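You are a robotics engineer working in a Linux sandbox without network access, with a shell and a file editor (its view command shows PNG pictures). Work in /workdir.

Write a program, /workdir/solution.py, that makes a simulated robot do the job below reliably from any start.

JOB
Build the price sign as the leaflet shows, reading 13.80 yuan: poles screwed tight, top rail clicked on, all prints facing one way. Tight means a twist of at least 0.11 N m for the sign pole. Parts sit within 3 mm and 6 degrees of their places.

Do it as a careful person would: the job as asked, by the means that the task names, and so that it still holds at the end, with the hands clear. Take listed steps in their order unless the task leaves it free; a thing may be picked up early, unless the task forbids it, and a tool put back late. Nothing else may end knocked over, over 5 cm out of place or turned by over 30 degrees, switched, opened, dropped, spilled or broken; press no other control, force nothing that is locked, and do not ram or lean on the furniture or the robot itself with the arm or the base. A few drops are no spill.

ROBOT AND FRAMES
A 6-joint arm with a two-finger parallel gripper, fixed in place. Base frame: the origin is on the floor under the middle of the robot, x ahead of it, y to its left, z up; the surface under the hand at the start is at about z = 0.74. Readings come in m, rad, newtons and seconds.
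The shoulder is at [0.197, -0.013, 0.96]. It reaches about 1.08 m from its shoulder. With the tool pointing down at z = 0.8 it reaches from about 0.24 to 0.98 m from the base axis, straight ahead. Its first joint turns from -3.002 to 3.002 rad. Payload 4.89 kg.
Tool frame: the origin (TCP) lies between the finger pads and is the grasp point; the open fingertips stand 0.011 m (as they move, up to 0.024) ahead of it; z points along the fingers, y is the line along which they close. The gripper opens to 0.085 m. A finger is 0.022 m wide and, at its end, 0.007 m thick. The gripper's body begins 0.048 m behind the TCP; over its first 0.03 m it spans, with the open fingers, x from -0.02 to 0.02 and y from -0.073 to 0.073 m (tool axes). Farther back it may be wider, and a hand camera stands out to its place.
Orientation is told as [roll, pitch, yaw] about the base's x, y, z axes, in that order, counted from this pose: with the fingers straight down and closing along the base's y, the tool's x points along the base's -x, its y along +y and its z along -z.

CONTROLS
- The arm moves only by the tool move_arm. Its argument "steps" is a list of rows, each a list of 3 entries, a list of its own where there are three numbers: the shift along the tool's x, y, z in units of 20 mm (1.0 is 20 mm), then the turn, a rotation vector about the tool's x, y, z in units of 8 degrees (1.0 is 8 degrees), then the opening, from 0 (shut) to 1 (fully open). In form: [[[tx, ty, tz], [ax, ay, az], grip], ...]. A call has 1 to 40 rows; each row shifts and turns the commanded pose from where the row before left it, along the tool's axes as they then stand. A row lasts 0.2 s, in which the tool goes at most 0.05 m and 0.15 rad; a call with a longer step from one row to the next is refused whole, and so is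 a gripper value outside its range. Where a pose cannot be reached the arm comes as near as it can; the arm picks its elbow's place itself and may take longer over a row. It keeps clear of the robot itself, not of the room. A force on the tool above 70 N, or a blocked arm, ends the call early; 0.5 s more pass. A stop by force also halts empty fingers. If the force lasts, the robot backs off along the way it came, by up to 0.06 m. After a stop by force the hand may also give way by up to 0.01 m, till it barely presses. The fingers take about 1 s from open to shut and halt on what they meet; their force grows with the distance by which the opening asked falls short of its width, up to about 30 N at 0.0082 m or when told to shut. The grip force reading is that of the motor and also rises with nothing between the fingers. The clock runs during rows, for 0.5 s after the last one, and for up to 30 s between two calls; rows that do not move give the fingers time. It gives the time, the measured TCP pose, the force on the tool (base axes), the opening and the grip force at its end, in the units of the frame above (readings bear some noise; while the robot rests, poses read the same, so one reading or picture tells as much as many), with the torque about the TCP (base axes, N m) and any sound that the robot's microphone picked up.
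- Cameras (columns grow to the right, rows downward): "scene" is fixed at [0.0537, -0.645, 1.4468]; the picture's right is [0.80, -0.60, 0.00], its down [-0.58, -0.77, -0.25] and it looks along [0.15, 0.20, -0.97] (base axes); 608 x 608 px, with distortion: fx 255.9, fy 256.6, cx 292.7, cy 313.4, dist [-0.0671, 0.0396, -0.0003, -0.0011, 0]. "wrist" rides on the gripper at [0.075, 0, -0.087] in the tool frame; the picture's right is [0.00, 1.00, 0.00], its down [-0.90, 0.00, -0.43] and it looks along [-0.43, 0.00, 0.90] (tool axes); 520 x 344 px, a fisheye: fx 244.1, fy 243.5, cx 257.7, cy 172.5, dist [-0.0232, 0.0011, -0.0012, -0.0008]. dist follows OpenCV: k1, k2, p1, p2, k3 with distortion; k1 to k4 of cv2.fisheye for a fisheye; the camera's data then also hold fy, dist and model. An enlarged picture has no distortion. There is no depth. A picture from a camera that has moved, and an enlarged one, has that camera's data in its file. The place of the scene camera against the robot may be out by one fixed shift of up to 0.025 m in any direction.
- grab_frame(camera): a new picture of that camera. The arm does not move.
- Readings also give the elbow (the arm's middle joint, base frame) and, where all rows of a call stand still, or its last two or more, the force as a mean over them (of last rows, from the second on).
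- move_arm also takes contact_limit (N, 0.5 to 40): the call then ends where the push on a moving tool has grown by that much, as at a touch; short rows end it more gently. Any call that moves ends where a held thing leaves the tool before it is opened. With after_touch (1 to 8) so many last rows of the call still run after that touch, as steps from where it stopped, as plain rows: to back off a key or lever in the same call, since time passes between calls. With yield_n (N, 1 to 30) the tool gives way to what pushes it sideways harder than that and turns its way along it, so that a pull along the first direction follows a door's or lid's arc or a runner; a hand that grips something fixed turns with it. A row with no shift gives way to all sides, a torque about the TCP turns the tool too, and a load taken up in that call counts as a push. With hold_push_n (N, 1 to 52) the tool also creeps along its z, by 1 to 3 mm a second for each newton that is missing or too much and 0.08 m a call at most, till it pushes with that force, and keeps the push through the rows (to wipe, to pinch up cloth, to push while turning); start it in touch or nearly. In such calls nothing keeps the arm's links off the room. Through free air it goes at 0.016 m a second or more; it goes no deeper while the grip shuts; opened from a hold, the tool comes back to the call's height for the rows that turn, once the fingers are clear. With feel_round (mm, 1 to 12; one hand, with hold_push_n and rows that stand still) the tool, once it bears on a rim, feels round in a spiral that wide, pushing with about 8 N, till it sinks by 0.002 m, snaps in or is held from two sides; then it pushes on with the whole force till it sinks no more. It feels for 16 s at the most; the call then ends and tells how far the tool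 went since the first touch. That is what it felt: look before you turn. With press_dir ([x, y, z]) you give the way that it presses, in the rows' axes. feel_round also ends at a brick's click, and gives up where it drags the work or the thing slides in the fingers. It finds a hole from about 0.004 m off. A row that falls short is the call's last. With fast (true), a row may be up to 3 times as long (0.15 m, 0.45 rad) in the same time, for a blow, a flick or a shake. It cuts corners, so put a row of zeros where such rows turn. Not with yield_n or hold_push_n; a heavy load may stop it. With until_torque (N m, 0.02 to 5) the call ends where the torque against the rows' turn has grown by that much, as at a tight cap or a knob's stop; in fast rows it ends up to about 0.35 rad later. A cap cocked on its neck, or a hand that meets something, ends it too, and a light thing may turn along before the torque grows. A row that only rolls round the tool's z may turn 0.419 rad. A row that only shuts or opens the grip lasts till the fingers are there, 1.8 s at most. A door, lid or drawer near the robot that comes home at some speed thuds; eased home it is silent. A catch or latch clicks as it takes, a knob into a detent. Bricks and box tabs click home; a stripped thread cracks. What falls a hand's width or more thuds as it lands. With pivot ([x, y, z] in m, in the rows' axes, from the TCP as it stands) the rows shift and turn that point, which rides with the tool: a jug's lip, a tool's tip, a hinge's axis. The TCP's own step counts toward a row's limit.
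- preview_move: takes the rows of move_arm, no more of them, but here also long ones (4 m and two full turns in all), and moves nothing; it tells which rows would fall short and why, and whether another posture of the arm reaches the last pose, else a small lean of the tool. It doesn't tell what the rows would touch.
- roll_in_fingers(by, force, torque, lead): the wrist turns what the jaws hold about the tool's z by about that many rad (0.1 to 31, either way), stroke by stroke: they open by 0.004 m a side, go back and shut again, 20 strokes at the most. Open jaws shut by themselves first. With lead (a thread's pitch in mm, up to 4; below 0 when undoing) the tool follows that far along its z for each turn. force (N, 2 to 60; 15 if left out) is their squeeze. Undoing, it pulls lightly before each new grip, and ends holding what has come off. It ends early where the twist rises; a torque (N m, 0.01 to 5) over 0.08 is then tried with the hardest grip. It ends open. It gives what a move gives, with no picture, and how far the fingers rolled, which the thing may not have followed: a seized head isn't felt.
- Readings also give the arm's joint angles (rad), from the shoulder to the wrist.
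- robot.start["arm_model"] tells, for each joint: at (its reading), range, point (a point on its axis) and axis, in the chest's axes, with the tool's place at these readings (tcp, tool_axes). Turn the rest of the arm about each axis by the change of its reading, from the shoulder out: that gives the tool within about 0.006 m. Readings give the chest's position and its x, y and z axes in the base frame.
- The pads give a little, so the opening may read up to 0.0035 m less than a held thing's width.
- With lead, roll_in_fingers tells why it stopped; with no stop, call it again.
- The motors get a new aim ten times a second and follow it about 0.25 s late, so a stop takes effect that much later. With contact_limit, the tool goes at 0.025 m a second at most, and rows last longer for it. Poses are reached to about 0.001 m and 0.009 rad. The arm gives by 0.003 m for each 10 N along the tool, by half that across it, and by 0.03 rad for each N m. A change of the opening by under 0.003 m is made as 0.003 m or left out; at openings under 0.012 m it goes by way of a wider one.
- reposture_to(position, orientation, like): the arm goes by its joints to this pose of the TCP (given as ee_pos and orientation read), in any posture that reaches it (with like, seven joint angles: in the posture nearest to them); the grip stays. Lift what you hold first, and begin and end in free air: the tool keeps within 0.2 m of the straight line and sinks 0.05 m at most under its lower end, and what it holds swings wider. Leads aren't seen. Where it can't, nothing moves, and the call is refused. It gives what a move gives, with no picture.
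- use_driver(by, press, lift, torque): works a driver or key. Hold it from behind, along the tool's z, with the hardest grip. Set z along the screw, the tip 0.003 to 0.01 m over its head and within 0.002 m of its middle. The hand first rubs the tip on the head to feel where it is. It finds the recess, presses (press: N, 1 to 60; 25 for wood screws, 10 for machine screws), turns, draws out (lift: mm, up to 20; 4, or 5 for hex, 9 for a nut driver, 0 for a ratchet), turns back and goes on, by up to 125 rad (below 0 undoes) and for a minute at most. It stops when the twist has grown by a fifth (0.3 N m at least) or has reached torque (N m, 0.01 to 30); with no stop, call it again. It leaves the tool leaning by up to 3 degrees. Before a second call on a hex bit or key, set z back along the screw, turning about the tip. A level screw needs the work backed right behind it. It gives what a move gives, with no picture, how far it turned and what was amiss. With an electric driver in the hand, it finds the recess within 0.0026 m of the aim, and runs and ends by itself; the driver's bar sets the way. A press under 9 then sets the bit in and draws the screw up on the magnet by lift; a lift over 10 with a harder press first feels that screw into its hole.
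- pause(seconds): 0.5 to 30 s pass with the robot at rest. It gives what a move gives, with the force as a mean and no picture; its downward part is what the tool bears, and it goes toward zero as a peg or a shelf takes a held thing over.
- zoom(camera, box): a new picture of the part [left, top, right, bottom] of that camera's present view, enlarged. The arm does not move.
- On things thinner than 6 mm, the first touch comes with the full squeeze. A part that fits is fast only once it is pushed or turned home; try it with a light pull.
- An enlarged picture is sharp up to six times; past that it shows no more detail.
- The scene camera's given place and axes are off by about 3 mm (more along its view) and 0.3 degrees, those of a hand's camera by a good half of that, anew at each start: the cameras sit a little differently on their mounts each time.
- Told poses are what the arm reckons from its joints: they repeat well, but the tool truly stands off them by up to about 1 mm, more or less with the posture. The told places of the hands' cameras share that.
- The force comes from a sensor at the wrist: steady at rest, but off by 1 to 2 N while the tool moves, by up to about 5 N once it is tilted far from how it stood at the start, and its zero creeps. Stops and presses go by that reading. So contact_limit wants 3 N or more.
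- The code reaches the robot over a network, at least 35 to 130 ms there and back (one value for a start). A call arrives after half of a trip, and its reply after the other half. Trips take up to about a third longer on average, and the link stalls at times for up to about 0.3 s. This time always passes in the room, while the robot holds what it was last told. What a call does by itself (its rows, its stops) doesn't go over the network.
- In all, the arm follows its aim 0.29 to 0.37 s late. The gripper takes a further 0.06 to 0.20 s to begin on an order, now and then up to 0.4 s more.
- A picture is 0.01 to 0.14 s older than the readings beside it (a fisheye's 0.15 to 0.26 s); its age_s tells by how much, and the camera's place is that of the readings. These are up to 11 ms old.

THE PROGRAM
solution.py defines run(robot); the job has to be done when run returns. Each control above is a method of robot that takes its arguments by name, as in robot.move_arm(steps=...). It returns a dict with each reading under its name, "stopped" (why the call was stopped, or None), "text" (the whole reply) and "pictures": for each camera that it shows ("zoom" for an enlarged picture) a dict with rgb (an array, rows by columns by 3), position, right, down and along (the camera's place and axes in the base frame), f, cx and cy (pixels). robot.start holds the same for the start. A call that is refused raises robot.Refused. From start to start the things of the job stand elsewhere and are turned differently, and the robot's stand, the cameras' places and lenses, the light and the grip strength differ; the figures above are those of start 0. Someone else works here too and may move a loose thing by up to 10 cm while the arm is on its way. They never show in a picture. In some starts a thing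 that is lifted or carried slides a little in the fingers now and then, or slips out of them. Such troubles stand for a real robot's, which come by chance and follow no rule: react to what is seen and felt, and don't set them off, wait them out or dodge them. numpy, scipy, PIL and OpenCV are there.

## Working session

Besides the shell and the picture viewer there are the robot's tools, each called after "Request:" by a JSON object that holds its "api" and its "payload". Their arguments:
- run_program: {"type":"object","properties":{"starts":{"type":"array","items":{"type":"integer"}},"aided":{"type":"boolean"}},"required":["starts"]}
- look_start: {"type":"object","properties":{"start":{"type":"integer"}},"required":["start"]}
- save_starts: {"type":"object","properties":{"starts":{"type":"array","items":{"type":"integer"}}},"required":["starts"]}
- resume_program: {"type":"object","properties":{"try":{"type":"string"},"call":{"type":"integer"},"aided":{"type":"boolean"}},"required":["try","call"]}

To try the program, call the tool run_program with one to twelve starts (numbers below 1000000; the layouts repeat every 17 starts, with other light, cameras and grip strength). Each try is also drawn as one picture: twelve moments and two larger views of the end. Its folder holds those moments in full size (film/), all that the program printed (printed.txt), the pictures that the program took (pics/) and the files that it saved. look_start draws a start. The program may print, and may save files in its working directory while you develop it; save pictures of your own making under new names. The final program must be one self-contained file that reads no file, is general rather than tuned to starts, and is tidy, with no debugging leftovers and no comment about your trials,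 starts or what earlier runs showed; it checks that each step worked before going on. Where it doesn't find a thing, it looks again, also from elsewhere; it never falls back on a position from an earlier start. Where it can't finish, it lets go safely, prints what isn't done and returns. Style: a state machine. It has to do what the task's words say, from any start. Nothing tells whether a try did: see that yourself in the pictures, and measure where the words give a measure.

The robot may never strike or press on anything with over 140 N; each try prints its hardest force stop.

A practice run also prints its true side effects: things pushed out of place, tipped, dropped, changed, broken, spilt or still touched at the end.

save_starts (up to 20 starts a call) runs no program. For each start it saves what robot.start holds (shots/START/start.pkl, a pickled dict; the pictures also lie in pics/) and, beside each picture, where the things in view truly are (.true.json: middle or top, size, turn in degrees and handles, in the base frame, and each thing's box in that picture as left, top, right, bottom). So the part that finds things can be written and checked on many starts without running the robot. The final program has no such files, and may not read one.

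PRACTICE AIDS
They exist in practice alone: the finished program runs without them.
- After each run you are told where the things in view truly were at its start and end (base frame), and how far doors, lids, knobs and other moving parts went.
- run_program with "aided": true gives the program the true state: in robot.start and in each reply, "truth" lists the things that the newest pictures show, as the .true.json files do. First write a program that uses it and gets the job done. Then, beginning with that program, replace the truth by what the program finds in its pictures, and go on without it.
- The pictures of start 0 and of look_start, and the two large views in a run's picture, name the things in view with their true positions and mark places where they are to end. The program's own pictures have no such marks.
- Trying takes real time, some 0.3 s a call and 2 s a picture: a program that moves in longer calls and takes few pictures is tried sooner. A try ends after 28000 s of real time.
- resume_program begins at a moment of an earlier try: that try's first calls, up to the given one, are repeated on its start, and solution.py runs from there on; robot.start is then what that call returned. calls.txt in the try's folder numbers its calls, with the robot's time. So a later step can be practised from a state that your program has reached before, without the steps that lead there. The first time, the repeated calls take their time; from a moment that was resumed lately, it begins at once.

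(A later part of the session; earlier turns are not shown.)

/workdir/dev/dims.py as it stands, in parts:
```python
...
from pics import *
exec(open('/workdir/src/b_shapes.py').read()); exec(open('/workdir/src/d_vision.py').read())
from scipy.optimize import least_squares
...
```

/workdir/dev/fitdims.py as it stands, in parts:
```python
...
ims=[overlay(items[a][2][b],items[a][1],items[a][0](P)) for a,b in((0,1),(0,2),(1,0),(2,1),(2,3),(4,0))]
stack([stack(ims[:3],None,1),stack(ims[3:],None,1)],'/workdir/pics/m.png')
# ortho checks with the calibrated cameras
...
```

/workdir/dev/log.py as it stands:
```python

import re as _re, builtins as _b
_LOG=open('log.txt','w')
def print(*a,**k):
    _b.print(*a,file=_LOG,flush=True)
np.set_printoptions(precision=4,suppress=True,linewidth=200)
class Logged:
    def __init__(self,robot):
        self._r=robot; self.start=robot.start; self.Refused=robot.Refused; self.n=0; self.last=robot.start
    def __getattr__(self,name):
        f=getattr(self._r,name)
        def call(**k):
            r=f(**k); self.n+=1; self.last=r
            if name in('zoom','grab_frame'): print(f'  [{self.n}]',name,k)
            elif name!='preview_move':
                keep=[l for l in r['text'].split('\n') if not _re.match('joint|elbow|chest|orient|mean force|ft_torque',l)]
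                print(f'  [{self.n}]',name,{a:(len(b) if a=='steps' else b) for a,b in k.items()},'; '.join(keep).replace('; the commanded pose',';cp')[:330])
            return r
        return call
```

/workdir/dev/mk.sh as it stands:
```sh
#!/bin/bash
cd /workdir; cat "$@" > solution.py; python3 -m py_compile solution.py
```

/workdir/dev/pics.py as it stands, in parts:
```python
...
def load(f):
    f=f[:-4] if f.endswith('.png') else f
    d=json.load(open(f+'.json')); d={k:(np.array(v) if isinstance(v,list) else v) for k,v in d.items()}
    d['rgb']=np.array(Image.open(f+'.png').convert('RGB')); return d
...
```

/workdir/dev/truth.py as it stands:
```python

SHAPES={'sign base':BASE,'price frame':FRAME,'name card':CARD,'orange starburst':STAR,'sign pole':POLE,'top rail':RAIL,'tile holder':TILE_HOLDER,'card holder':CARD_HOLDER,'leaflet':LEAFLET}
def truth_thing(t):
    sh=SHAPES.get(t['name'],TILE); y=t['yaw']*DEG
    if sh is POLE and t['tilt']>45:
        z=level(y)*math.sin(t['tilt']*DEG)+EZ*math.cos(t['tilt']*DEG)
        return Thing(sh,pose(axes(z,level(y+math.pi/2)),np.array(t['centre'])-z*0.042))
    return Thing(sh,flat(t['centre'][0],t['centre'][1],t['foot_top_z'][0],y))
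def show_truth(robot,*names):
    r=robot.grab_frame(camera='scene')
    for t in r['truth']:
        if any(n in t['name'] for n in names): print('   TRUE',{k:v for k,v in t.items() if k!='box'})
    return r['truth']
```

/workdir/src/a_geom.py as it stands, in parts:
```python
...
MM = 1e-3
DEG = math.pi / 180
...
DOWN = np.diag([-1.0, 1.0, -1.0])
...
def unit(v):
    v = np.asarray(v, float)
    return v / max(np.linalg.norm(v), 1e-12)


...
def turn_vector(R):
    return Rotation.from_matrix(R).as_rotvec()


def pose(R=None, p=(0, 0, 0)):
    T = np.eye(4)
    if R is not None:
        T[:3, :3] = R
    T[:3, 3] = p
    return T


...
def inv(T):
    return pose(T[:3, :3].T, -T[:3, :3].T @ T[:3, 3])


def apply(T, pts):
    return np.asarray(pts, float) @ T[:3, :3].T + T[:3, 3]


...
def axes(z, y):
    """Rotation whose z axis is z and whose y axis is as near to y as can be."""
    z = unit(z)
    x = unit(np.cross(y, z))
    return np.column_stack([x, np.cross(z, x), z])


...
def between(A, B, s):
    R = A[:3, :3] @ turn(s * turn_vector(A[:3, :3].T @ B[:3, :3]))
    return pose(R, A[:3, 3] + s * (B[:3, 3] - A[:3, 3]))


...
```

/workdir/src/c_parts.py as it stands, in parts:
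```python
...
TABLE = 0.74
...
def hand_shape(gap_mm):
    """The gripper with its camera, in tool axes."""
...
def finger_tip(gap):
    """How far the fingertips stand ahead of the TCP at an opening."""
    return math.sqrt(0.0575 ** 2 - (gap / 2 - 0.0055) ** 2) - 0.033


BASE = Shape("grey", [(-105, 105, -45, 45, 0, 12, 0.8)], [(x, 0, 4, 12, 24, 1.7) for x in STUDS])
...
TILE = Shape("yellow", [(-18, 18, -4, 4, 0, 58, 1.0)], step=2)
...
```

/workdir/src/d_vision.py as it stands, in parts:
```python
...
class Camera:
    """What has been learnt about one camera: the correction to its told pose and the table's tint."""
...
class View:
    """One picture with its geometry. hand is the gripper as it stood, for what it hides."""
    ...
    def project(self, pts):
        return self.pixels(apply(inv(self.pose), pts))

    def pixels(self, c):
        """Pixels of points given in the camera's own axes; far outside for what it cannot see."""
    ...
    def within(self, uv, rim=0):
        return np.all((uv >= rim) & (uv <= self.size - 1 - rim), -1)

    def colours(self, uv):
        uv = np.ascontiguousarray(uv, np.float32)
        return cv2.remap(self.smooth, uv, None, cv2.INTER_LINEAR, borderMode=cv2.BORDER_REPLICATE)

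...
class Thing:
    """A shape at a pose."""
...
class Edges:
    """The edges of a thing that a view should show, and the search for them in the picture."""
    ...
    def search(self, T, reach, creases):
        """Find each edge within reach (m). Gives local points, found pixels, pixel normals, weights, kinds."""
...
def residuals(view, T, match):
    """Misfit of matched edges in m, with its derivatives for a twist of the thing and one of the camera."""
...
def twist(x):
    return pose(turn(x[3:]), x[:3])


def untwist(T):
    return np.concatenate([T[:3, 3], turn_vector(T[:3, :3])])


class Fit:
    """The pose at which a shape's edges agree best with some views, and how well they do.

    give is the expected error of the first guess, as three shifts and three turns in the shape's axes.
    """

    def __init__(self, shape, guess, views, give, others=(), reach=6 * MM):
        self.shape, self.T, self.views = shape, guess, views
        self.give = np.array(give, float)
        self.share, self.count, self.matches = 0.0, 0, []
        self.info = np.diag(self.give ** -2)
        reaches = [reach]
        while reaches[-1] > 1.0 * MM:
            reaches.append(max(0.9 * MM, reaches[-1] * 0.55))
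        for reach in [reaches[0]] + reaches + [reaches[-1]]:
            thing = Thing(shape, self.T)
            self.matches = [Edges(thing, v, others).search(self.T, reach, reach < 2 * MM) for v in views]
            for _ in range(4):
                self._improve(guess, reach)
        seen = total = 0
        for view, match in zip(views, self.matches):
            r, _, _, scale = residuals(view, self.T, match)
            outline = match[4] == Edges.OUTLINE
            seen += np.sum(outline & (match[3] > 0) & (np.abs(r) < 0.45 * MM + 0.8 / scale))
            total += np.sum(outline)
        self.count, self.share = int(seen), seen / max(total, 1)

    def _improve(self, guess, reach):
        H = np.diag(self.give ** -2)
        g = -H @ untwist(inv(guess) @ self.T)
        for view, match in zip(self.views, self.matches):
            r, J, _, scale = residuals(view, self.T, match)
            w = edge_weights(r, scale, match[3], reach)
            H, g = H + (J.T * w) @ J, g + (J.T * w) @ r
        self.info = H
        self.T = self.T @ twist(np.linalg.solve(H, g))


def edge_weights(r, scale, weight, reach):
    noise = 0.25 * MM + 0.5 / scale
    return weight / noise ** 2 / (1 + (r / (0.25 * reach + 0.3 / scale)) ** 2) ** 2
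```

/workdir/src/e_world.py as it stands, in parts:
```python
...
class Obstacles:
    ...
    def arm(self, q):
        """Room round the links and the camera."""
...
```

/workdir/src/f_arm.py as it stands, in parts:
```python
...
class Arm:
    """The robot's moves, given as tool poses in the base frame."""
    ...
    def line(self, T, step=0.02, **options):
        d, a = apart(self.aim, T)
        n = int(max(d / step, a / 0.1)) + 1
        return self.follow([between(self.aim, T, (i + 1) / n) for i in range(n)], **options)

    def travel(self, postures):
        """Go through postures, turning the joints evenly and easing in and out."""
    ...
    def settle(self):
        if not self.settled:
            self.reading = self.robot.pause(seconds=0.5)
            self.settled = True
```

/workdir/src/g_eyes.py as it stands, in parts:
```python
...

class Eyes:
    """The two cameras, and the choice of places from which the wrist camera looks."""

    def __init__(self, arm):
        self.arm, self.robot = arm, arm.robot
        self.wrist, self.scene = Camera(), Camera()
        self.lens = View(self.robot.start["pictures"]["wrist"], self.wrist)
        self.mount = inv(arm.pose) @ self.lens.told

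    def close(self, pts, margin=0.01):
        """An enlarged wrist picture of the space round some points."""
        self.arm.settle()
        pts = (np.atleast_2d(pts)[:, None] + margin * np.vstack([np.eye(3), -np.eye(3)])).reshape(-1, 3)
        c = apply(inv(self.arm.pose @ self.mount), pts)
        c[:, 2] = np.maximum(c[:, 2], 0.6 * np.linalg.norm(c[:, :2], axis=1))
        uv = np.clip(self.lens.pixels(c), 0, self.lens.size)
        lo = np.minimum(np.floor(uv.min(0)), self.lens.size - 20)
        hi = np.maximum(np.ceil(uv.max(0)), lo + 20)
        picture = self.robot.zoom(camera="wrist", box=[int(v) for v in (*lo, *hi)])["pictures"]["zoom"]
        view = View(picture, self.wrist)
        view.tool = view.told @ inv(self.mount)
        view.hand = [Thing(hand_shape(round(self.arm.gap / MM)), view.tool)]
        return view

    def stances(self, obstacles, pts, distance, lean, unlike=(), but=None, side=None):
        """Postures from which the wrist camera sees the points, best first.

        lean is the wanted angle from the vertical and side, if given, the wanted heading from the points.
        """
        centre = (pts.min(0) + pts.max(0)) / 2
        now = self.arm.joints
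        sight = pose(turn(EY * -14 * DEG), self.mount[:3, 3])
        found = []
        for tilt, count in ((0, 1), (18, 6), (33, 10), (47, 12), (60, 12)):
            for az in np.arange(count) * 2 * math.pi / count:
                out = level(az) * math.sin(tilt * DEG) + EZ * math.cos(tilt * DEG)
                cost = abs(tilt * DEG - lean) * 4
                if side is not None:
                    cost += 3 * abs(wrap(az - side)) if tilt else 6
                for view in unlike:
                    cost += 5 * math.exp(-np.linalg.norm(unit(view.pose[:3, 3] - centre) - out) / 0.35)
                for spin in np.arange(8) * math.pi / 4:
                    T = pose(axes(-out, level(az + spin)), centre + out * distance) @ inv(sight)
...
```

```bash
cd /workdir; python3 - <<'E'
s=open('src/d_vision.py').read()
a=s.index('class Fit:'); b=s.index('def edge_weights')
s=s[:a]+'''class Fit:
    """The pose at which a shape's edges agree best with some views, and how well they do.

    give is the expected error of the first guess, as three shifts and three turns in the shape's axes.
    With camera_give the correction to the views' camera is fitted too.
    """

    def __init__(self, shape, guess, views, give, others=(), reach=6 * MM, camera_give=None):
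        self.shape, self.T, self.views = shape, guess, views
        self.guess, self.give, self.camera_give = guess, give, camera_give
        reaches = [reach]
        while reaches[-1] > 1.0 * MM:
            reaches.append(max(0.9 * MM, reaches[-1] * 0.55))
        for reach in [reaches[0]] + reaches + [reaches[-1]]:
            thing = Thing(shape, self.T)
            self.matches = [Edges(thing, v, others).search(self.T, reach, reach < 2 * MM) for v in views]
            for _ in range(4):
                self._improve(reach)
        self.shares, self.count, total = [], 0, 0
        for view, match in zip(views, self.matches):
            r, _, _, scale = residuals(view, self.T, match)
            outline = match[4] == Edges.OUTLINE
            seen = int(np.sum(outline & (match[3] > 0) & (np.abs(r) < 0.45 * MM + 0.8 / scale)))
            self.shares.append(seen / max(outline.sum(), 1))
            self.count += seen
            total += outline.sum()
        self.share = self.count / max(total, 1)

    def _improve(self, reach):
        camera = self.views[0].camera
        give, off = list(self.give), list(untwist(inv(self.guess) @ self.T))
        if self.camera_give is not None:
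            give, off = give + list(self.camera_give), off + list(untwist(camera.fix))
        H = np.diag(np.array(give, float) ** -2)
        g = -H @ off
        for view, match in zip(self.views, self.matches):
            r, J, Jc, scale = residuals(view, self.T, match)
            J = np.hstack([J, Jc])[:, :len(give)]
            w = edge_weights(r, scale, match[3], reach)
            H, g = H + (J.T * w) @ J, g + (J.T * w) @ r
        self.doubt = np.sqrt(np.diag(np.linalg.inv(H)))
        step = np.linalg.solve(H, g)
        self.T = self.T @ twist(step[:6])
        if self.camera_give is not None:
            camera.fix = camera.fix @ twist(step[6:])


'''+s[b:]
open('src/d_vision.py','w').write(s)
E
cat > dev/lib.py <<'E'
import pickle,glob,time,sys,json
from PIL import Image
exec(compile(''.join(open(f).read() for f in sorted(glob.glob('/workdir/src/[a-z]_*.py')))+open('/workdir/dev/truth.py').read(),'/tmp/all.py','exec'))
open('/tmp/all.py','w').write(''.join(open(f).read() for f in sorted(glob.glob('/workdir/src/[a-z]_*.py'))))
np.set_printoptions(precision=2,suppress=True,linewidth=200)
def mkview(rgb,told,focal,centre,cam):
    return View(dict(rgb=rgb,right=told[:3,0],down=told[:3,1],along=told[:3,2],position=told[:3,3],f=focal[0],fy=focal[1],cx=centre[0],cy=centre[1]),cam)
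def loadpic(f):
    f=f[:-4] if f.endswith('.png') else f
    d=json.load(open(f+'.json')); d={k:(np.array(v) if isinstance(v,list) else v) for k,v in d.items()}
    d['rgb']=np.array(Image.open(f+'.png').convert('RGB')); return d
def draw_fit(fit,k,gain=1.0,up=1):
    v=fit.views[k]; m=fit.matches[k]
    im=cv2.resize(np.clip(v.rgb*float(gain),0,255).astype(np.uint8),None,fx=up,fy=up,interpolation=cv2.INTER_CUBIC)
    if len(m[0]):
        r,_,_,sc=residuals(v,fit.T,m); uv=v.project(apply(fit.T,m[0]))
        for p,w,e,s,kd in zip(uv,m[3],r,sc,m[4]):
            c=((0,255,0) if kd==0 else (0,255,255)) if (w>0 and abs(e)<0.45*MM+0.8/s) else (255,0,255)
            cv2.circle(im,tuple(np.round(((p+0.5)*up-0.5)*16).astype(int)),16,c,-1,cv2.LINE_AA,4)
    return im
def draw_thing(im,v,th,c=(0,255,0)):
    e=Edges(th,v)
    for p in v.project(apply(th.T,e.local)): cv2.circle(im,tuple(np.round(p*16).astype(int)),14,c,-1,cv2.LINE_AA,4)
    return im
def grid(ims,cols,size,f='/workdir/pics/m.png',labels=None):
    ims=[cv2.resize(i,(size,int(i.shape[0]*size/i.shape[1])),interpolation=cv2.INTER_AREA) for i in ims]
    H=max(i.shape[0] for i in ims); W=np.zeros((H*((len(ims)+cols-1)//cols),cols*size,3),np.uint8)
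    for k,i in enumerate(ims):
        if labels: cv2.putText(i,str(labels[k]),(3,14),0,0.45,(255,255,0),1,cv2.LINE_AA)
        W[k//cols*H:k//cols*H+i.shape[0],k%cols*size:(k%cols+1)*size]=i
    Image.fromarray(W).save(f)
E
cat > dev/t_cal.py <<'E'
exec(open('/workdir/dev/lib.py').read())
ims=[]
for run in ('017_start33','017_start9','017_start8'):
    T,things,vs,mount,fv,pics=pickle.load(open(f'/workdir/runs/{run}/log.pkl','rb'))
    others=[Thing(SHAPES[n[0]] if n else TILE,t) for t,n in things if n!=['sign base']]
    for sub in (range(10),range(5),range(5,10),(0,1,2,3),(1,2,3,4),(6,7,8)):
        cam=Camera(); views=[mkview(*v[:4],cam) for v in vs]
        for v,x in zip(views,vs): v.hand=[Thing(hand_shape(85),x[4])]
        L=np.log(views[1].rgb[::4,::4].reshape(-1,3)+6.); cam.tint=np.median(np.column_stack([L[:,0]-L[:,1],L[:,2]-L[:,1]]),0)
        t0=time.time()
        f=Fit(BASE,T,[views[i] for i in sub],[5*MM,5*MM,1*MM,.003,.003,.05],others,6*MM,[2*MM]*3+[.005]*3)
        tcp=apply(inv(mount),[0,0,0.04])
        print(run,list(sub),'fix',untwist(cam.fix)*1000,'atTCP',mount[:3,:3]@(apply(cam.fix,tcp)-tcp)*1000,'base',untwist(inv(T)@f.T)*1000,'sh %.2f'%f.share,'%.1fs'%(time.time()-t0))
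        if len(sub)==10:
            print('  doubt',f.doubt*1000,np.array(f.shares))
            for v in views:
                g=Fit(BASE,f.T,[v],[5*MM,5*MM,.01*MM,.0001,.0001,.05],others,2*MM); print('    ',untwist(inv(f.T)@g.T)[[0,1,5]]*1000,end='')
            print()
            ims+=[draw_fit(f,k,1.3) for k in (0,1,2,5)]
grid(ims,4,450)
E
python3 dev/t_cal.py
```

```text
017_start33 [0, 1, 2, 3, 4, 5, 6, 7, 8, 9] fix [ -0.35   1.17  -1.54   1.39   5.2  -10.58] atTCP [-0.21  0.54 -1.79] base [-0.62  0.26 -1.89  6.34  4.96 16.47] sh 0.68 0.6s
  doubt [0.04 0.02 0.04 0.94 0.45 0.72 0.08 0.1  0.09 0.27 0.29 0.71] [0.94 0.89 0.84 0.62 0.52 0.67 0.61 0.82 0.31 0.51]
     [-0.01  0.28 -0.7 ]     [0.31 0.02 0.84]     [ 0.33 -0.    0.37]     [ 0.27 -0.73  7.43]     [0.65 0.54 5.18]     [-0.06 -0.09 -0.54]     [-0.14 -0.05  0.67]     [-1.2  -0.03 -0.94]     [-2.93 -0.73 -5.62]     [-0.49  0.12 -0.68]
017_start33 [0, 1, 2, 3, 4] fix [ 0.18  1.06 -0.44  0.88  3.86 -6.61] atTCP [-0.65  0.83 -0.79] base [-0.54  0.26 -1.69 -1.5   2.07 13.46] sh 0.82 0.3s
017_start33 [5, 6, 7, 8, 9] fix [ 0.01  0.53 -3.13 -0.33  2.64 -6.25] atTCP [ 0.84  0.47 -3.08] base [ 0.25 -0.07 -1.74  6.47  4.61 10.71] sh 0.58 0.2s
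017_start33 [0, 1, 2, 3] fix [ -0.32   0.78  -0.18   0.85   5.69 -10.58] atTCP [-0.51  0.65 -0.43] base [-0.88  0.29 -2.25 -0.13 -0.43 17.5 ] sh 0.86 0.2s
017_start33 [1, 2, 3, 4] fix [  0.17  -0.65  -1.36  -5.73   4.85 -12.09] atTCP [ 0.46  1.04 -1.38] base [-0.39  0.42 -1.71 -2.08 -1.85 18.24] sh 0.77 0.2s
017_start33 [6, 7, 8] fix [-2.05  2.15 -5.63  3.31  7.94 -2.4 ] atTCP [ 0.91 -0.85 -5.77] base [-0.98  0.37 -0.69  4.22 -1.12 13.44] sh 0.64 0.1s
017_start9 [0, 1, 2, 3, 4, 5, 6, 7, 8, 9] fix [-0.25  1.13 -0.02  1.62  3.79  0.5 ] atTCP [-0.8   0.3  -0.38] base [-1.26  1.08 -1.64 -3.83  2.57  6.66] sh 0.65 0.4s
  doubt [0.03 0.03 0.04 0.94 0.43 0.85 0.1  0.11 0.1  0.29 0.3  0.7 ] [0.66 0.84 0.64 0.48 1.   0.49 0.65 0.62 0.5  0.63]
     [-0.05 -0.11  0.32]     [-0.01 -0.01 -0.74]     [ 0.63 -0.04 -0.86]     [ 0.37 -0.99 -1.63]     [ 0.11  0.46 -0.09]     [-0.11  0.    0.81]     [-0.41  0.17 -1.59]     [ 0.13  0.1  -0.3 ]     [-0.58 -0.06 -0.13]     [-0.05  0.06  1.21]
017_start9 [0, 1, 2, 3, 4] fix [ 0.97  1.06  0.43  2.05 -0.8   6.73] atTCP [-0.88  0.77  0.08] base [-1.06  1.16 -2.19 -8.58  2.17 -1.48] sh 0.74 0.2s
017_start9 [5, 6, 7, 8, 9] fix [ 0.21  1.54 -6.12  1.83  3.29 -3.54] atTCP [ 1.49  0.73 -6.04] base [-0.69  1.   -0.6   5.18  2.03  9.93] sh 0.64 0.2s
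017_start9 [0, 1, 2, 3] fix [ 3.3   0.02 -1.78 -1.78 -6.48 10.27] atTCP [ 0.53  2.22 -1.75] base [-0.78  1.64 -2.25 -2.45  3.27 -8.22] sh 0.68 0.1s
017_start9 [1, 2, 3, 4] fix [ 0.84 -0.56 -0.27 -3.83 -0.02  8.04] atTCP [ 0.14  0.74 -0.29] base [-0.96  1.13 -2.21 -6.21  0.32 -2.4 ] sh 0.74 0.2s
017_start9 [6, 7, 8] fix [-1.96 -0.96 -3.07 -5.6   7.61 -2.59] atTCP [ 1.48 -0.81 -2.77] base [-2.41  2.18 -1.31  0.75  2.26 10.58] sh 0.73 0.1s
017_start8 [0, 1, 2, 3, 4, 5, 6, 7, 8, 9] fix [-0.47 -1.23 -5.87 -5.42  0.23  0.46] atTCP [ 2.96 -0.43 -5.17] base [ 1.13  1.47 -0.23  6.21  0.36 -3.89] sh 0.59 0.5s
  doubt [0.04 0.03 0.05 0.99 0.64 1.05 0.09 0.09 0.1  0.25 0.35 1.02] [0.48 0.92 0.38 0.62 0.82 0.14 0.48 0.61 0.48 0.99]
     [-0.13 -0.16  2.48]     [-0.07 -0.01 -0.27]     [ 3.25 -0.02 -1.19]     [0.61 0.07 1.24]     [-0.84 -0.06  0.18]     [ 0.22  2.24 -2.46]     [-0.04  0.28  1.05]     [-0.18 -0.37 -1.3 ]     [ 0.46 -0.06 -0.29]     [0.05 0.09 0.13]
017_start8 [0, 1, 2, 3, 4] fix [-1.52  0.37 -5.72  0.42  4.24  1.02] atTCP [ 2.19 -0.9  -5.29] base [ 1.19  1.39 -0.12  3.9   1.92 -1.57] sh 0.69 0.2s
017_start8 [5, 6, 7, 8, 9] fix [-2.82 -1.16 -4.8  -1.92  6.64 -5.91] atTCP [ 2.88 -1.76 -3.97] base [ 0.59  2.51 -2.37  9.49 -3.08  5.2 ] sh 0.64 0.2s
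017_start8 [0, 1, 2, 3] fix [ 0.65  2.56 -3.84  5.41 -1.09 -6.64] atTCP [ 0.03  0.58 -4.16] base [ 1.71  1.   -1.55  1.49 -1.54  4.94] sh 0.76 0.1s
017_start8 [1, 2, 3, 4] fix [-2.96 -0.9  -5.74 -5.87 11.32 -7.41] atTCP [ 2.56 -1.19 -5.25] base [ 1.39  1.01 -0.72  3.78 -0.3   4.45] sh 0.80 0.1s
017_start8 [6, 7, 8] fix [-1.17 -0.8  -4.67 -4.57  3.77 -2.61] atTCP [ 2.16 -0.58 -4.21] base [ 0.56  1.41  0.21  3.27 -4.   -2.74] sh 0.58 0.1s
```

View /workdir/pics/m.png

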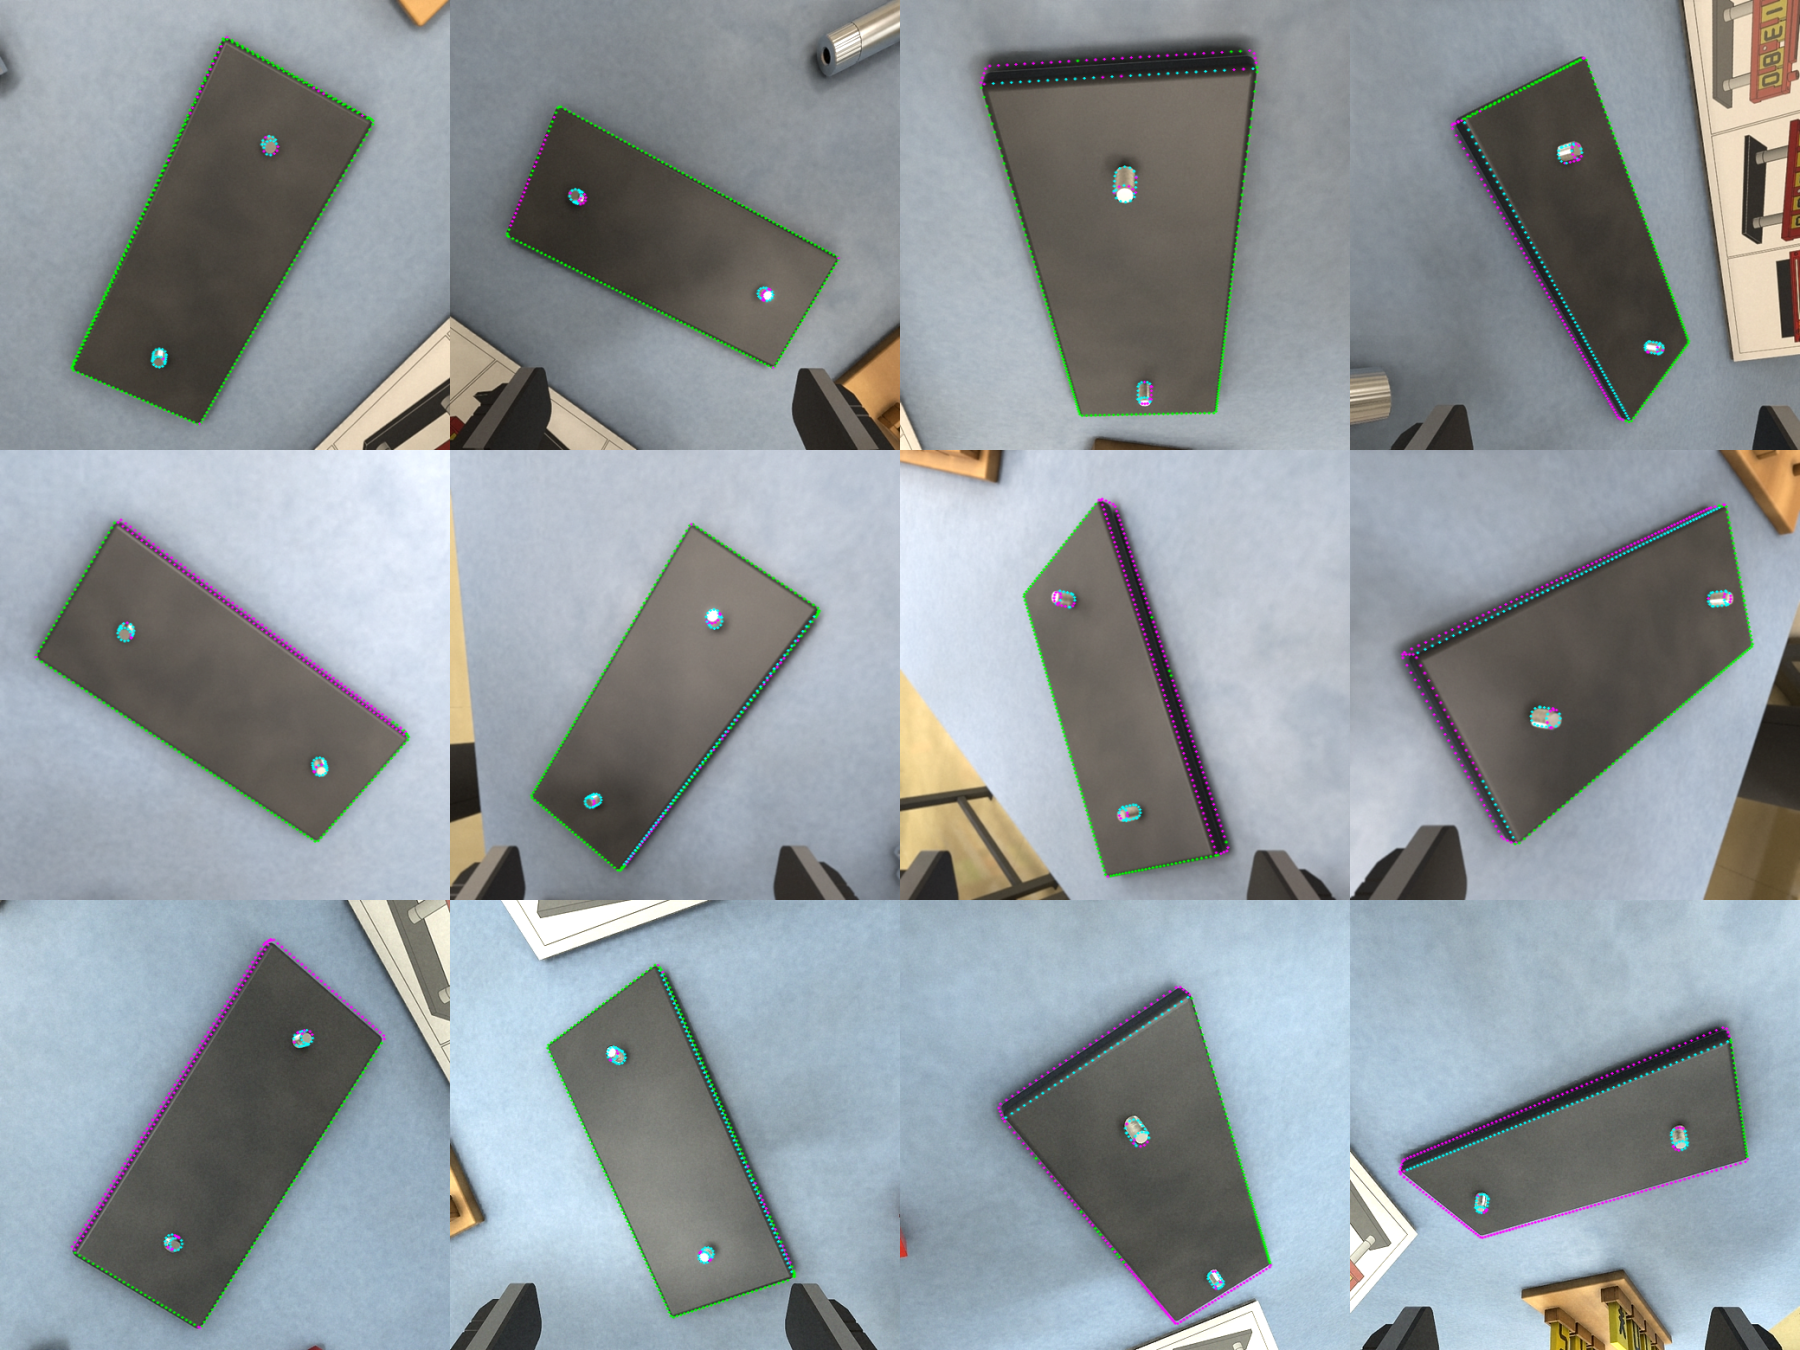

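```bash
cd /workdir; cat > /tmp/t.py <<'E'
exec(open('/workdir/dev/lib.py').read())
ims=[]
for run in ('017_start33','017_start9','017_start8'):
    T,things,vs,mount,fv,pics=pickle.load(open(f'/workdir/runs/{run}/log.pkl','rb'))
    print(mount[:3,3]*1000, turn_vector(mount[:3,:3].T@np.column_stack([[0,1,0],unit([-0.9013,0,-0.4332]),unit([-0.4332,0,0.9013])]))*1000)
    for gap,tool,p in fv:
        v=View(p,Camera()); im=np.clip((v.rgb/255.)**0.6*300,0,255).astype(np.uint8)
        tip=finger_tip(gap)
        for s in(-1,1):
            for x in (-11,11):
                for y in (0,7):
                    for z in (0,37.5):
                        u=v.project(apply(tool,[x*MM,s*(gap/2+y*MM),tip-z*MM])); cv2.circle(im,tuple(np.round(u).astype(int)),2,(0,255,0),-1)
        ims.append(im)
grid(ims,3,600)
E
python3 /tmp/t.py
```

```text
[ 74.63  -0.6  -86.55] [-2.31  0.13  1.72]
[ 74.6    0.25 -86.6 ] [-1.3  -0.13 -1.61]
[ 75.24  -0.25 -86.83] [-1.57  1.33 -0.22]
```

View /workdir/pics/m.png

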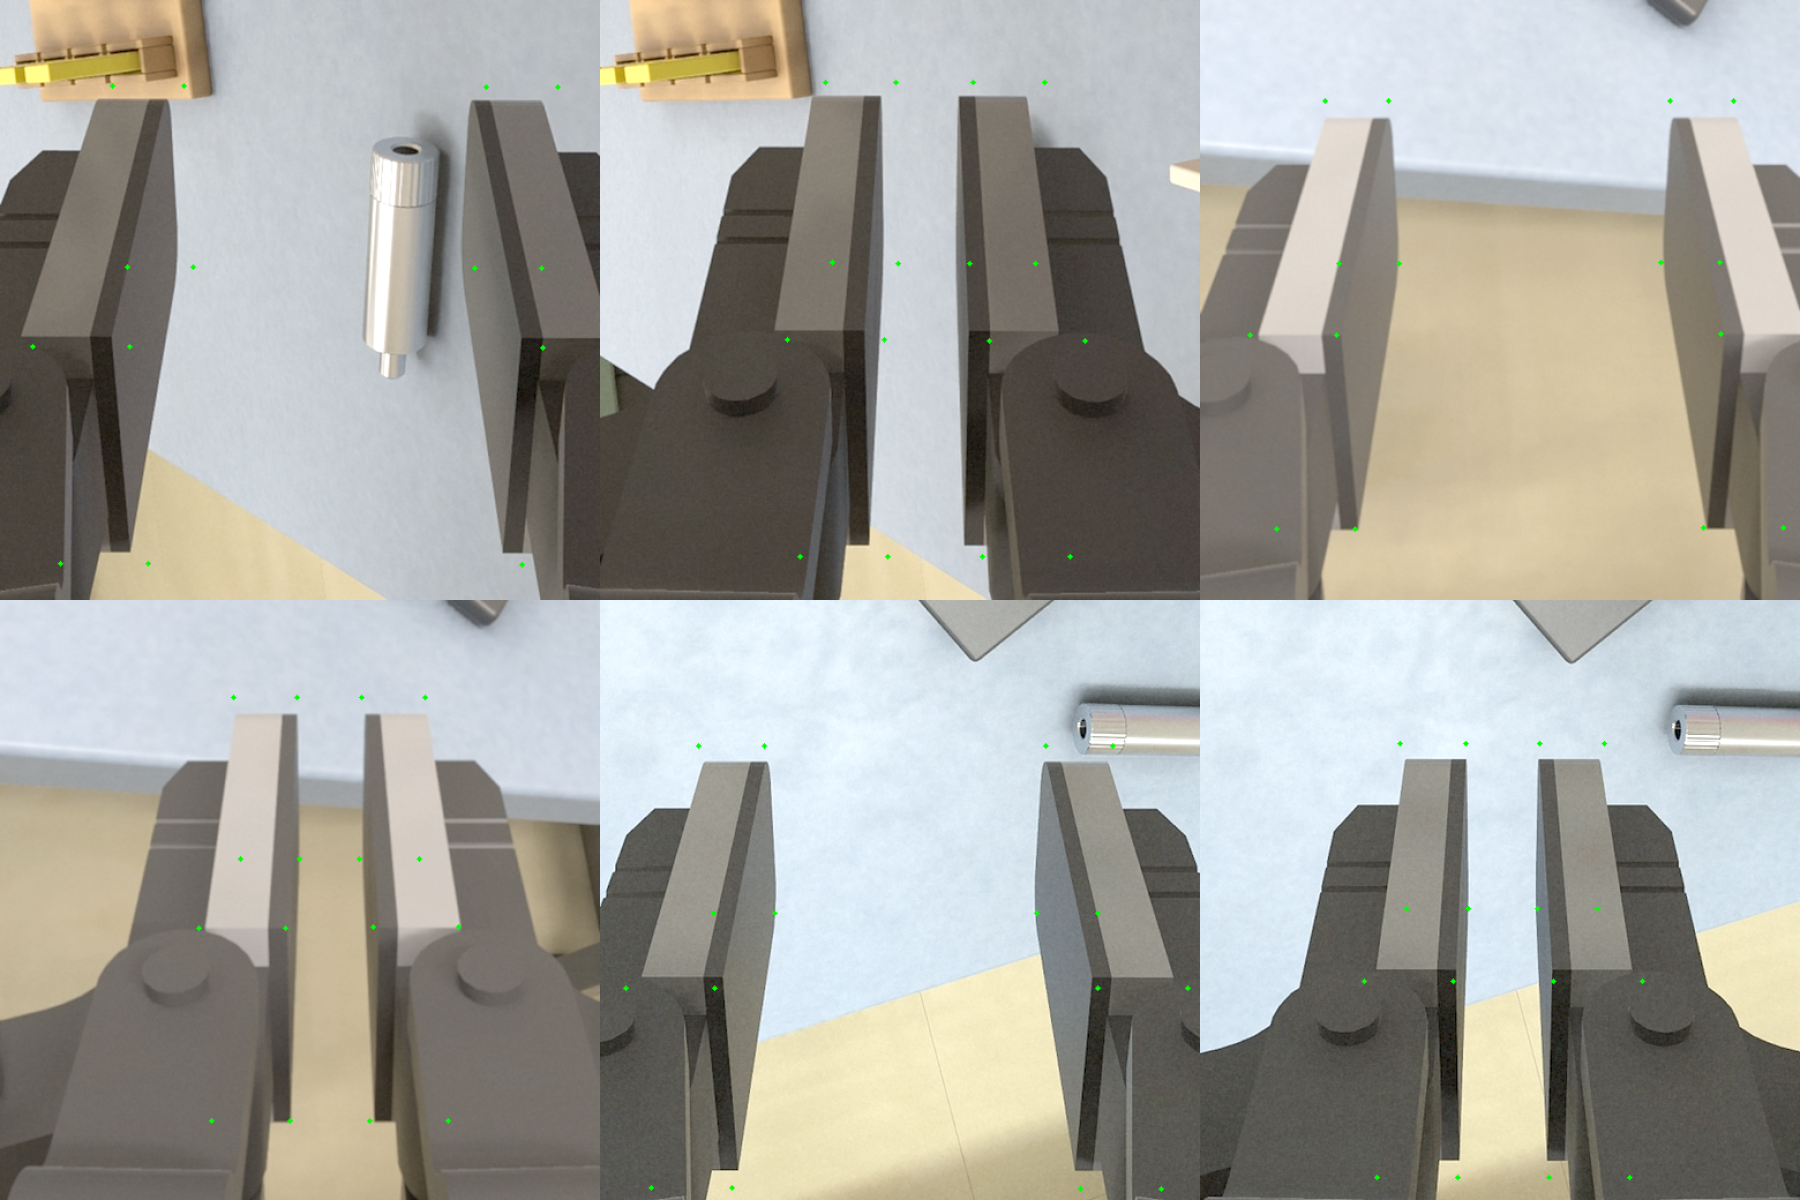

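Request:
{"api": "save_starts", "payload": {"starts": [17,18,19,20,21,22,23,24,25,26,27,28,29,30,31,32,33,34,35,36]}}

```text
shots/17: start.pkl, pics/000_scene.true.json, pics/000_wrist.true.json
shots/18: start.pkl, pics/000_scene.true.json, pics/000_wrist.true.json
shots/19: start.pkl, pics/000_scene.true.json, pics/000_wrist.true.json
shots/20: start.pkl, pics/000_scene.true.json, pics/000_wrist.true.json
shots/21: start.pkl, pics/000_scene.true.json, pics/000_wrist.true.json
shots/22: start.pkl, pics/000_scene.true.json, pics/000_wrist.true.json
shots/23: start.pkl, pics/000_scene.true.json, pics/000_wrist.true.json
shots/24: start.pkl, pics/000_scene.true.json, pics/000_wrist.true.json
shots/25: start.pkl, pics/000_scene.true.json, pics/000_wrist.true.json
shots/26: start.pkl, pics/000_scene.true.json, pics/000_wrist.true.json
shots/27: start.pkl, pics/000_scene.true.json, pics/000_wrist.true.json
shots/28: start.pkl, pics/000_scene.true.json, pics/000_wrist.true.json
shots/29: start.pkl, pics/000_scene.true.json, pics/000_wrist.true.json
shots/30: start.pkl, pics/000_scene.true.json, pics/000_wrist.true.json
shots/31: start.pkl, pics/000_scene.true.json, pics/000_wrist.true.json
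shots/32: start.pkl, pics/000_scene.true.json, pics/000_wrist.true.json
shots/33: start.pkl, pics/000_scene.true.json, pics/000_wrist.true.json
shots/34: start.pkl, pics/000_scene.true.json, pics/000_wrist.true.json
shots/35: start.pkl, pics/000_scene.true.json, pics/000_wrist.true.json
shots/36: start.pkl, pics/000_scene.true.json, pics/000_wrist.true.json
```

```bash
cd /workdir; cat > /tmp/t.py <<'E'
exec(open('/workdir/dev/lib.py').read())
ims=[]
for s in range(37):
    st=pickle.load(open(f'shots/{s}/start.pkl','rb'))
    out=[]
    for cam in ('scene','wrist'):
        v=View(st['pictures'][cam],Camera())
        tr=json.load(open(f'shots/{s}/pics/000_scene.true.json'))['things']
        c=np.array([t for t in tr if 'tile' in t['name']][0]['centre']); 
        P=np.array([[c[0]+0.17*math.cos(a),c[1]+0.17*math.sin(a),TABLE] for a in np.arange(40)*0.157])
        uv=v.project(P); uv=uv[v.within(uv)]
        if len(uv):
            L=np.log(v.colours(uv[None])[0]+6); ch=np.column_stack([L[:,0]-L[:,1],L[:,2]-L[:,1],np.exp(L[:,1])]); k=np.argsort(ch[:,1]-ch[:,0])[len(ch)*2//3]
            out.append(ch[k])
    print(s,out,np.array(st['ee_pos']), np.linalg.norm((inv(pose(Rotation.from_euler("xyz", st["orientation"]).as_matrix() @ DOWN,st['ee_pos']))@v.told)[:3,3]-[0.075,0,-0.087]).round(4),v.focal[0])
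    if s>16: ims.append(st['pictures']['scene']['rgb'])
grid(ims,7,250)
E
python3 /tmp/t.py
```

```text
0 [array([ -0.1 ,   0.04, 148.57], dtype=float32), array([ -0.11,   0.04, 146.41], dtype=float32)] [ 0.16 -0.42  1.06] 0.0009 244.1
1 [array([ -0.07,   0.03, 126.9 ], dtype=float32), array([ -0.05,   0.03, 130.82], dtype=float32)] [0.14 0.41 1.03] 0.0005 244.1
2 [array([ -0.12,   0.09, 135.97], dtype=float32), array([ -0.12,   0.08, 131.93], dtype=float32)] [0.53 0.17 1.02] 0.0004 244.1
3 [array([ -0.13,   0.08, 163.77], dtype=float32), array([ -0.1 ,   0.06, 164.72], dtype=float32)] [0.32 0.53 0.99] 0.0007 244.1
4 [array([ -0.09,   0.06, 193.59], dtype=float32), array([ -0.14,   0.1 , 148.6 ], dtype=float32)] [0.45 0.29 0.99] 0.0005 244.1
5 [array([ -0.01,   0.01, 191.24], dtype=float32), array([-0.13, -0.03, 24.07], dtype=float32)] [-0.14  0.43  0.99] 0.0004 244.1
6 [array([  0.  ,  -0.01, 164.35], dtype=float32), array([ -0.03,  -0.06, 134.61], dtype=float32)] [0.01 0.44 0.99] 0.0008 244.1
7 [array([ -0.11,   0.07, 126.05], dtype=float32), array([ -0.1 ,   0.07, 135.84], dtype=float32)] [0.45 0.26 1.07] 0.0006 244.1
8 [array([ -0.08,   0.08, 157.28], dtype=float32), array([ -0.13,   0.09, 152.37], dtype=float32)] [0.39 0.27 1.  ] 0.0004 244.1
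9 [array([ -0.05,   0.06, 189.73], dtype=float32), array([ -0.05,   0.07, 173.69], dtype=float32)] [0.55 0.11 0.98] 0.0006 244.1
10 [array([ -0.08,   0.04, 151.1 ], dtype=float32), array([ -0.08,   0.04, 150.34], dtype=float32)] [-0.13  0.51  1.08] 0.0009 244.1
11 [array([ -0.06,   0.05, 160.99], dtype=float32), array([  0.1 ,  -0.04, 124.36], dtype=float32)] [0.25 0.46 1.02] 0.0006 244.1
12 [array([ -0.15,   0.1 , 114.7 ], dtype=float32), array([ -0.13,   0.09, 122.59], dtype=float32)] [0.51 0.25 1.04] 0.0004 244.1
13 [array([ -0.09,   0.07, 147.7 ], dtype=float32), array([ -0.1 ,   0.07, 142.21], dtype=float32)] [0.32 0.33 1.03] 0.0004 244.1
14 [array([ -0.04,   0.05, 133.07], dtype=float32), array([ -0.11,   0.08, 143.96], dtype=float32)] [0.05 0.6  0.99] 0.0009 244.1
15 [array([ -0.12,   0.02, 147.14], dtype=float32), array([ -0.1 ,   0.05, 121.24], dtype=float32)] [0.33 0.3  1.04] 0.0002 244.1
16 [array([ -0.16,   0.1 , 129.31], dtype=float32), array([ -0.1 ,   0.04, 129.8 ], dtype=float32)] [0.28 0.4  1.06] 0.0005 244.1
17 [array([ -0.05,   0.01, 150.1 ], dtype=float32), array([ -0.02,   0.02, 150.32], dtype=float32)] [ 0.46 -0.22  1.05] 0.0006 244.1
18 [array([ -0.11,   0.09, 144.79], dtype=float32), array([ -0.07,   0.08, 165.88], dtype=float32)] [-0.15  0.62  1.  ] 0.0007 244.1
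19 [array([ -0.08,   0.02, 126.48], dtype=float32), array([ -0.02,  -0.01, 123.45], dtype=float32)] [0.33 0.39 1.  ] 0.0007 244.1
20 [array([ -0.12,   0.13, 130.2 ], dtype=float32), array([ -0.15,   0.15, 110.59], dtype=float32)] [0.18 0.58 1.01] 0.0007 244.1
21 [array([ -0.09,   0.08, 103.01], dtype=float32), array([ -0.11,   0.12, 109.08], dtype=float32)] [0.5  0.37 1.03] 0.0006 244.1
22 [array([ -0.04,   0.04, 140.51], dtype=float32), array([ -0.09,   0.08, 158.3 ], dtype=float32)] [0.53 0.19 1.07] 0.0004 244.1
23 [array([ -0.07,   0.03, 121.93], dtype=float32), array([ -0.05,   0.02, 153.33], dtype=float32)] [0.27 0.38 1.08] 0.0004 244.1
24 [array([ -0.06,   0.02, 135.06], dtype=float32), array([ -0.02,   0.01, 179.89], dtype=float32)] [0.17 0.52 1.05] 0.0007 244.1
25 [array([ -0.01,   0.01, 128.65], dtype=float32), array([ -0.07,   0.03, 128.9 ], dtype=float32)] [0.29 0.44 1.08] 0.0008 244.1
26 [array([ -0.12,   0.11, 162.58], dtype=float32), array([ -0.12,   0.11, 152.99], dtype=float32)] [ 0.52 -0.12  1.03] 0.0007 244.1
27 [array([ -0.11,   0.1 , 154.76], dtype=float32), array([ -0.1 ,   0.11, 151.5 ], dtype=float32)] [-0.05  0.54  1.  ] 0.0005 244.1
28 [array([  0.16,  -0.11, 156.16], dtype=float32), array([ -0.05,   0.02, 168.32], dtype=float32)] [0.54 0.26 1.03] 0.0008 244.1
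29 [array([ -0.07,   0.06, 140.24], dtype=float32), array([ -0.11,   0.08, 147.05], dtype=float32)] [0.36 0.35 0.99] 0.0003 244.1
30 [array([ -0.08,   0.02, 115.18], dtype=float32), array([ -0.05,   0.02, 133.46], dtype=float32)] [0.07 0.57 1.02] 0.0006 244.1
31 [array([ -0.12,   0.1 , 150.63], dtype=float32), array([ -0.12,   0.08, 140.09], dtype=float32)] [0.4  0.28 1.05] 0.0003 244.1
32 [array([ -0.09,   0.04, 151.09], dtype=float32), array([ -0.1 ,   0.04, 135.52], dtype=float32)] [0.3  0.43 1.04] 0.0005 244.1
33 [array([ -0.01,   0.01, 174.77], dtype=float32), array([ -0.05,   0.04, 137.4 ], dtype=float32)] [0.32 0.49 1.06] 0.0008 244.1
34 [array([ -0.03,  -0.  , 136.66], dtype=float32), array([ -0.07,   0.02, 158.06], dtype=float32)] [ 0.24 -0.48  0.98] 0.0009 244.1
35 [array([ -0.06,   0.04, 142.19], dtype=float32), array([ -0.08,   0.04, 124.82], dtype=float32)] [0.26 0.42 0.99] 0.0009 244.1
36 [array([ -0.15,   0.01, 146.37], dtype=float32), array([ -0.07,   0.04, 115.01], dtype=float32)] [0.42 0.33 1.05] 0.001 244.1
```

View /workdir/pics/m.png

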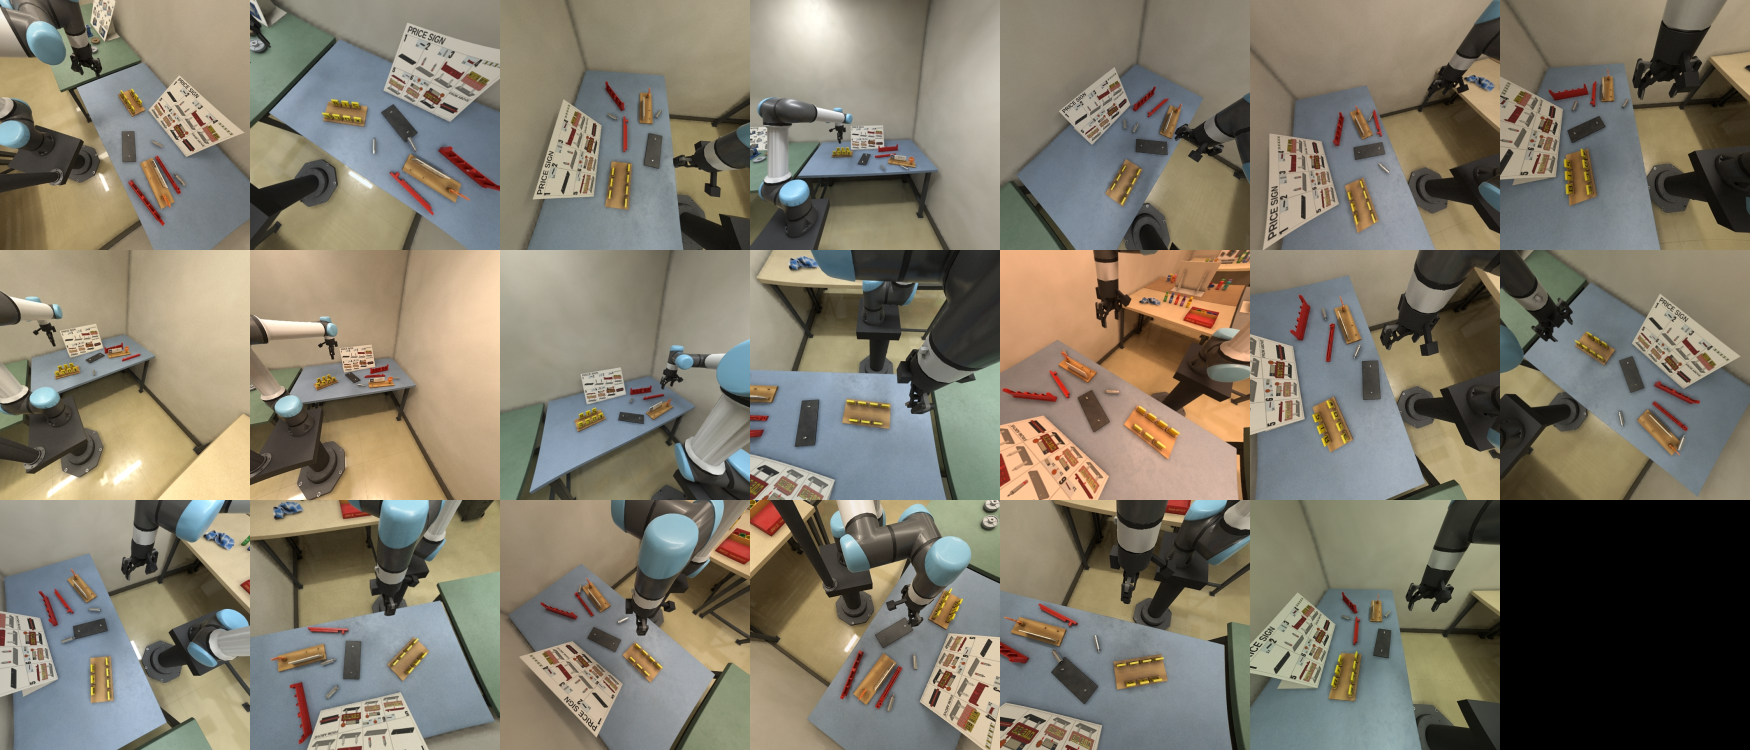

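```bash
cd /workdir; python3 - <<'E'
s=open('src/g_eyes.py').read()
a=s.index('class Eyes:'); b=s.index('    def stances')
s=s[:a]+'''class Eyes:
    """The wrist camera, and the choice of places from which it looks."""

    def __init__(self, arm):
        self.arm, self.robot = arm, arm.robot
        self.camera = Camera()
        self.lens = View(self.robot.start["pictures"]["wrist"], self.camera)
        self.mounts = []
        self.mount = inv(arm.pose) @ self.lens.told

    def _view(self, picture):
        view = View(picture, self.camera)
        if len(self.mounts) < 8:
            self.mounts.append(inv(self.arm.pose) @ view.told)
            self.mount = between(self.mount, self.mounts[-1], 1 / len(self.mounts))
        view.tool, view.gap = view.told @ inv(self.mount), self.arm.gap
        view.hand = [Thing(hand_shape(round(view.gap / MM)), view.tool)]
        return view

    def wide(self):
        self.arm.settle()
        return self._view(self.robot.grab_frame(camera="wrist")["pictures"]["wrist"])

    def close(self, pts, margin=0.01):
        """An enlarged picture of the space round some points."""
        self.arm.settle()
        pts = (np.atleast_2d(pts)[:, None] + margin * np.vstack([np.eye(3), -np.eye(3)])).reshape(-1, 3)
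        c = apply(inv(self.arm.pose @ self.mount), pts)
        c[:, 2] = np.maximum(c[:, 2], 0.6 * np.linalg.norm(c[:, :2], axis=1))
        uv = np.clip(self.lens.pixels(c), 0, self.lens.size)
        lo = np.minimum(np.floor(uv.min(0)), self.lens.size - 20)
        hi = np.maximum(np.ceil(uv.max(0)), lo + 20)
        return self._view(self.robot.zoom(camera="wrist", box=[int(v) for v in (*lo, *hi)])["pictures"]["zoom"])

'''+s[b:]
open('src/g_eyes.py','w').write(s)
E
cat >> dev/truth.py <<'E'
def pack(v):
    return dict(rgb=v.rgb,right=v.told[:3,0],down=v.told[:3,1],along=v.told[:3,2],position=v.told[:3,3],f=v.focal[0],fy=v.focal[1],cx=v.centre[0],cy=v.centre[1],model=v.lens,dist=v.dist,tool=v.tool,gap=v.gap)
def unpack(d,cam):
    v=View(d,cam); v.tool,v.gap=d['tool'],d['gap']; v.hand=[Thing(hand_shape(round(v.gap/MM)),v.tool)]; return v
E
cat > dev/e4.py <<'E'

import pickle
def run(robot):
    robot=Logged(robot); arm=Arm(robot); eyes=Eyes(arm)
    truth=list(robot.start['truth'])
    T=arm.aim.copy(); T[2,3]=1.2; arm.line(T,0.04)
    views=[]
    q=arm.joints; s=-1 if q[5]>0 else 1
    for k in range(3):
        if k: arm.travel([q+np.array([0,0,0,0,0,s*k*60*DEG])])
        views.append(eyes.wide()); truth+=robot.last['truth']
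    for m in eyes.mounts: print(m[:3,3]*1000,turn_vector(eyes.mount[:3,:3].T@m[:3,:3])*1000)
    pickle.dump((truth,[pack(v) for v in views],arm.kin.origin),open('log.pkl','wb'))
E
dev/mk.sh src/[a-g]_*.py dev/truth.py dev/log.py dev/e4.py
```

```text
(no output)
```

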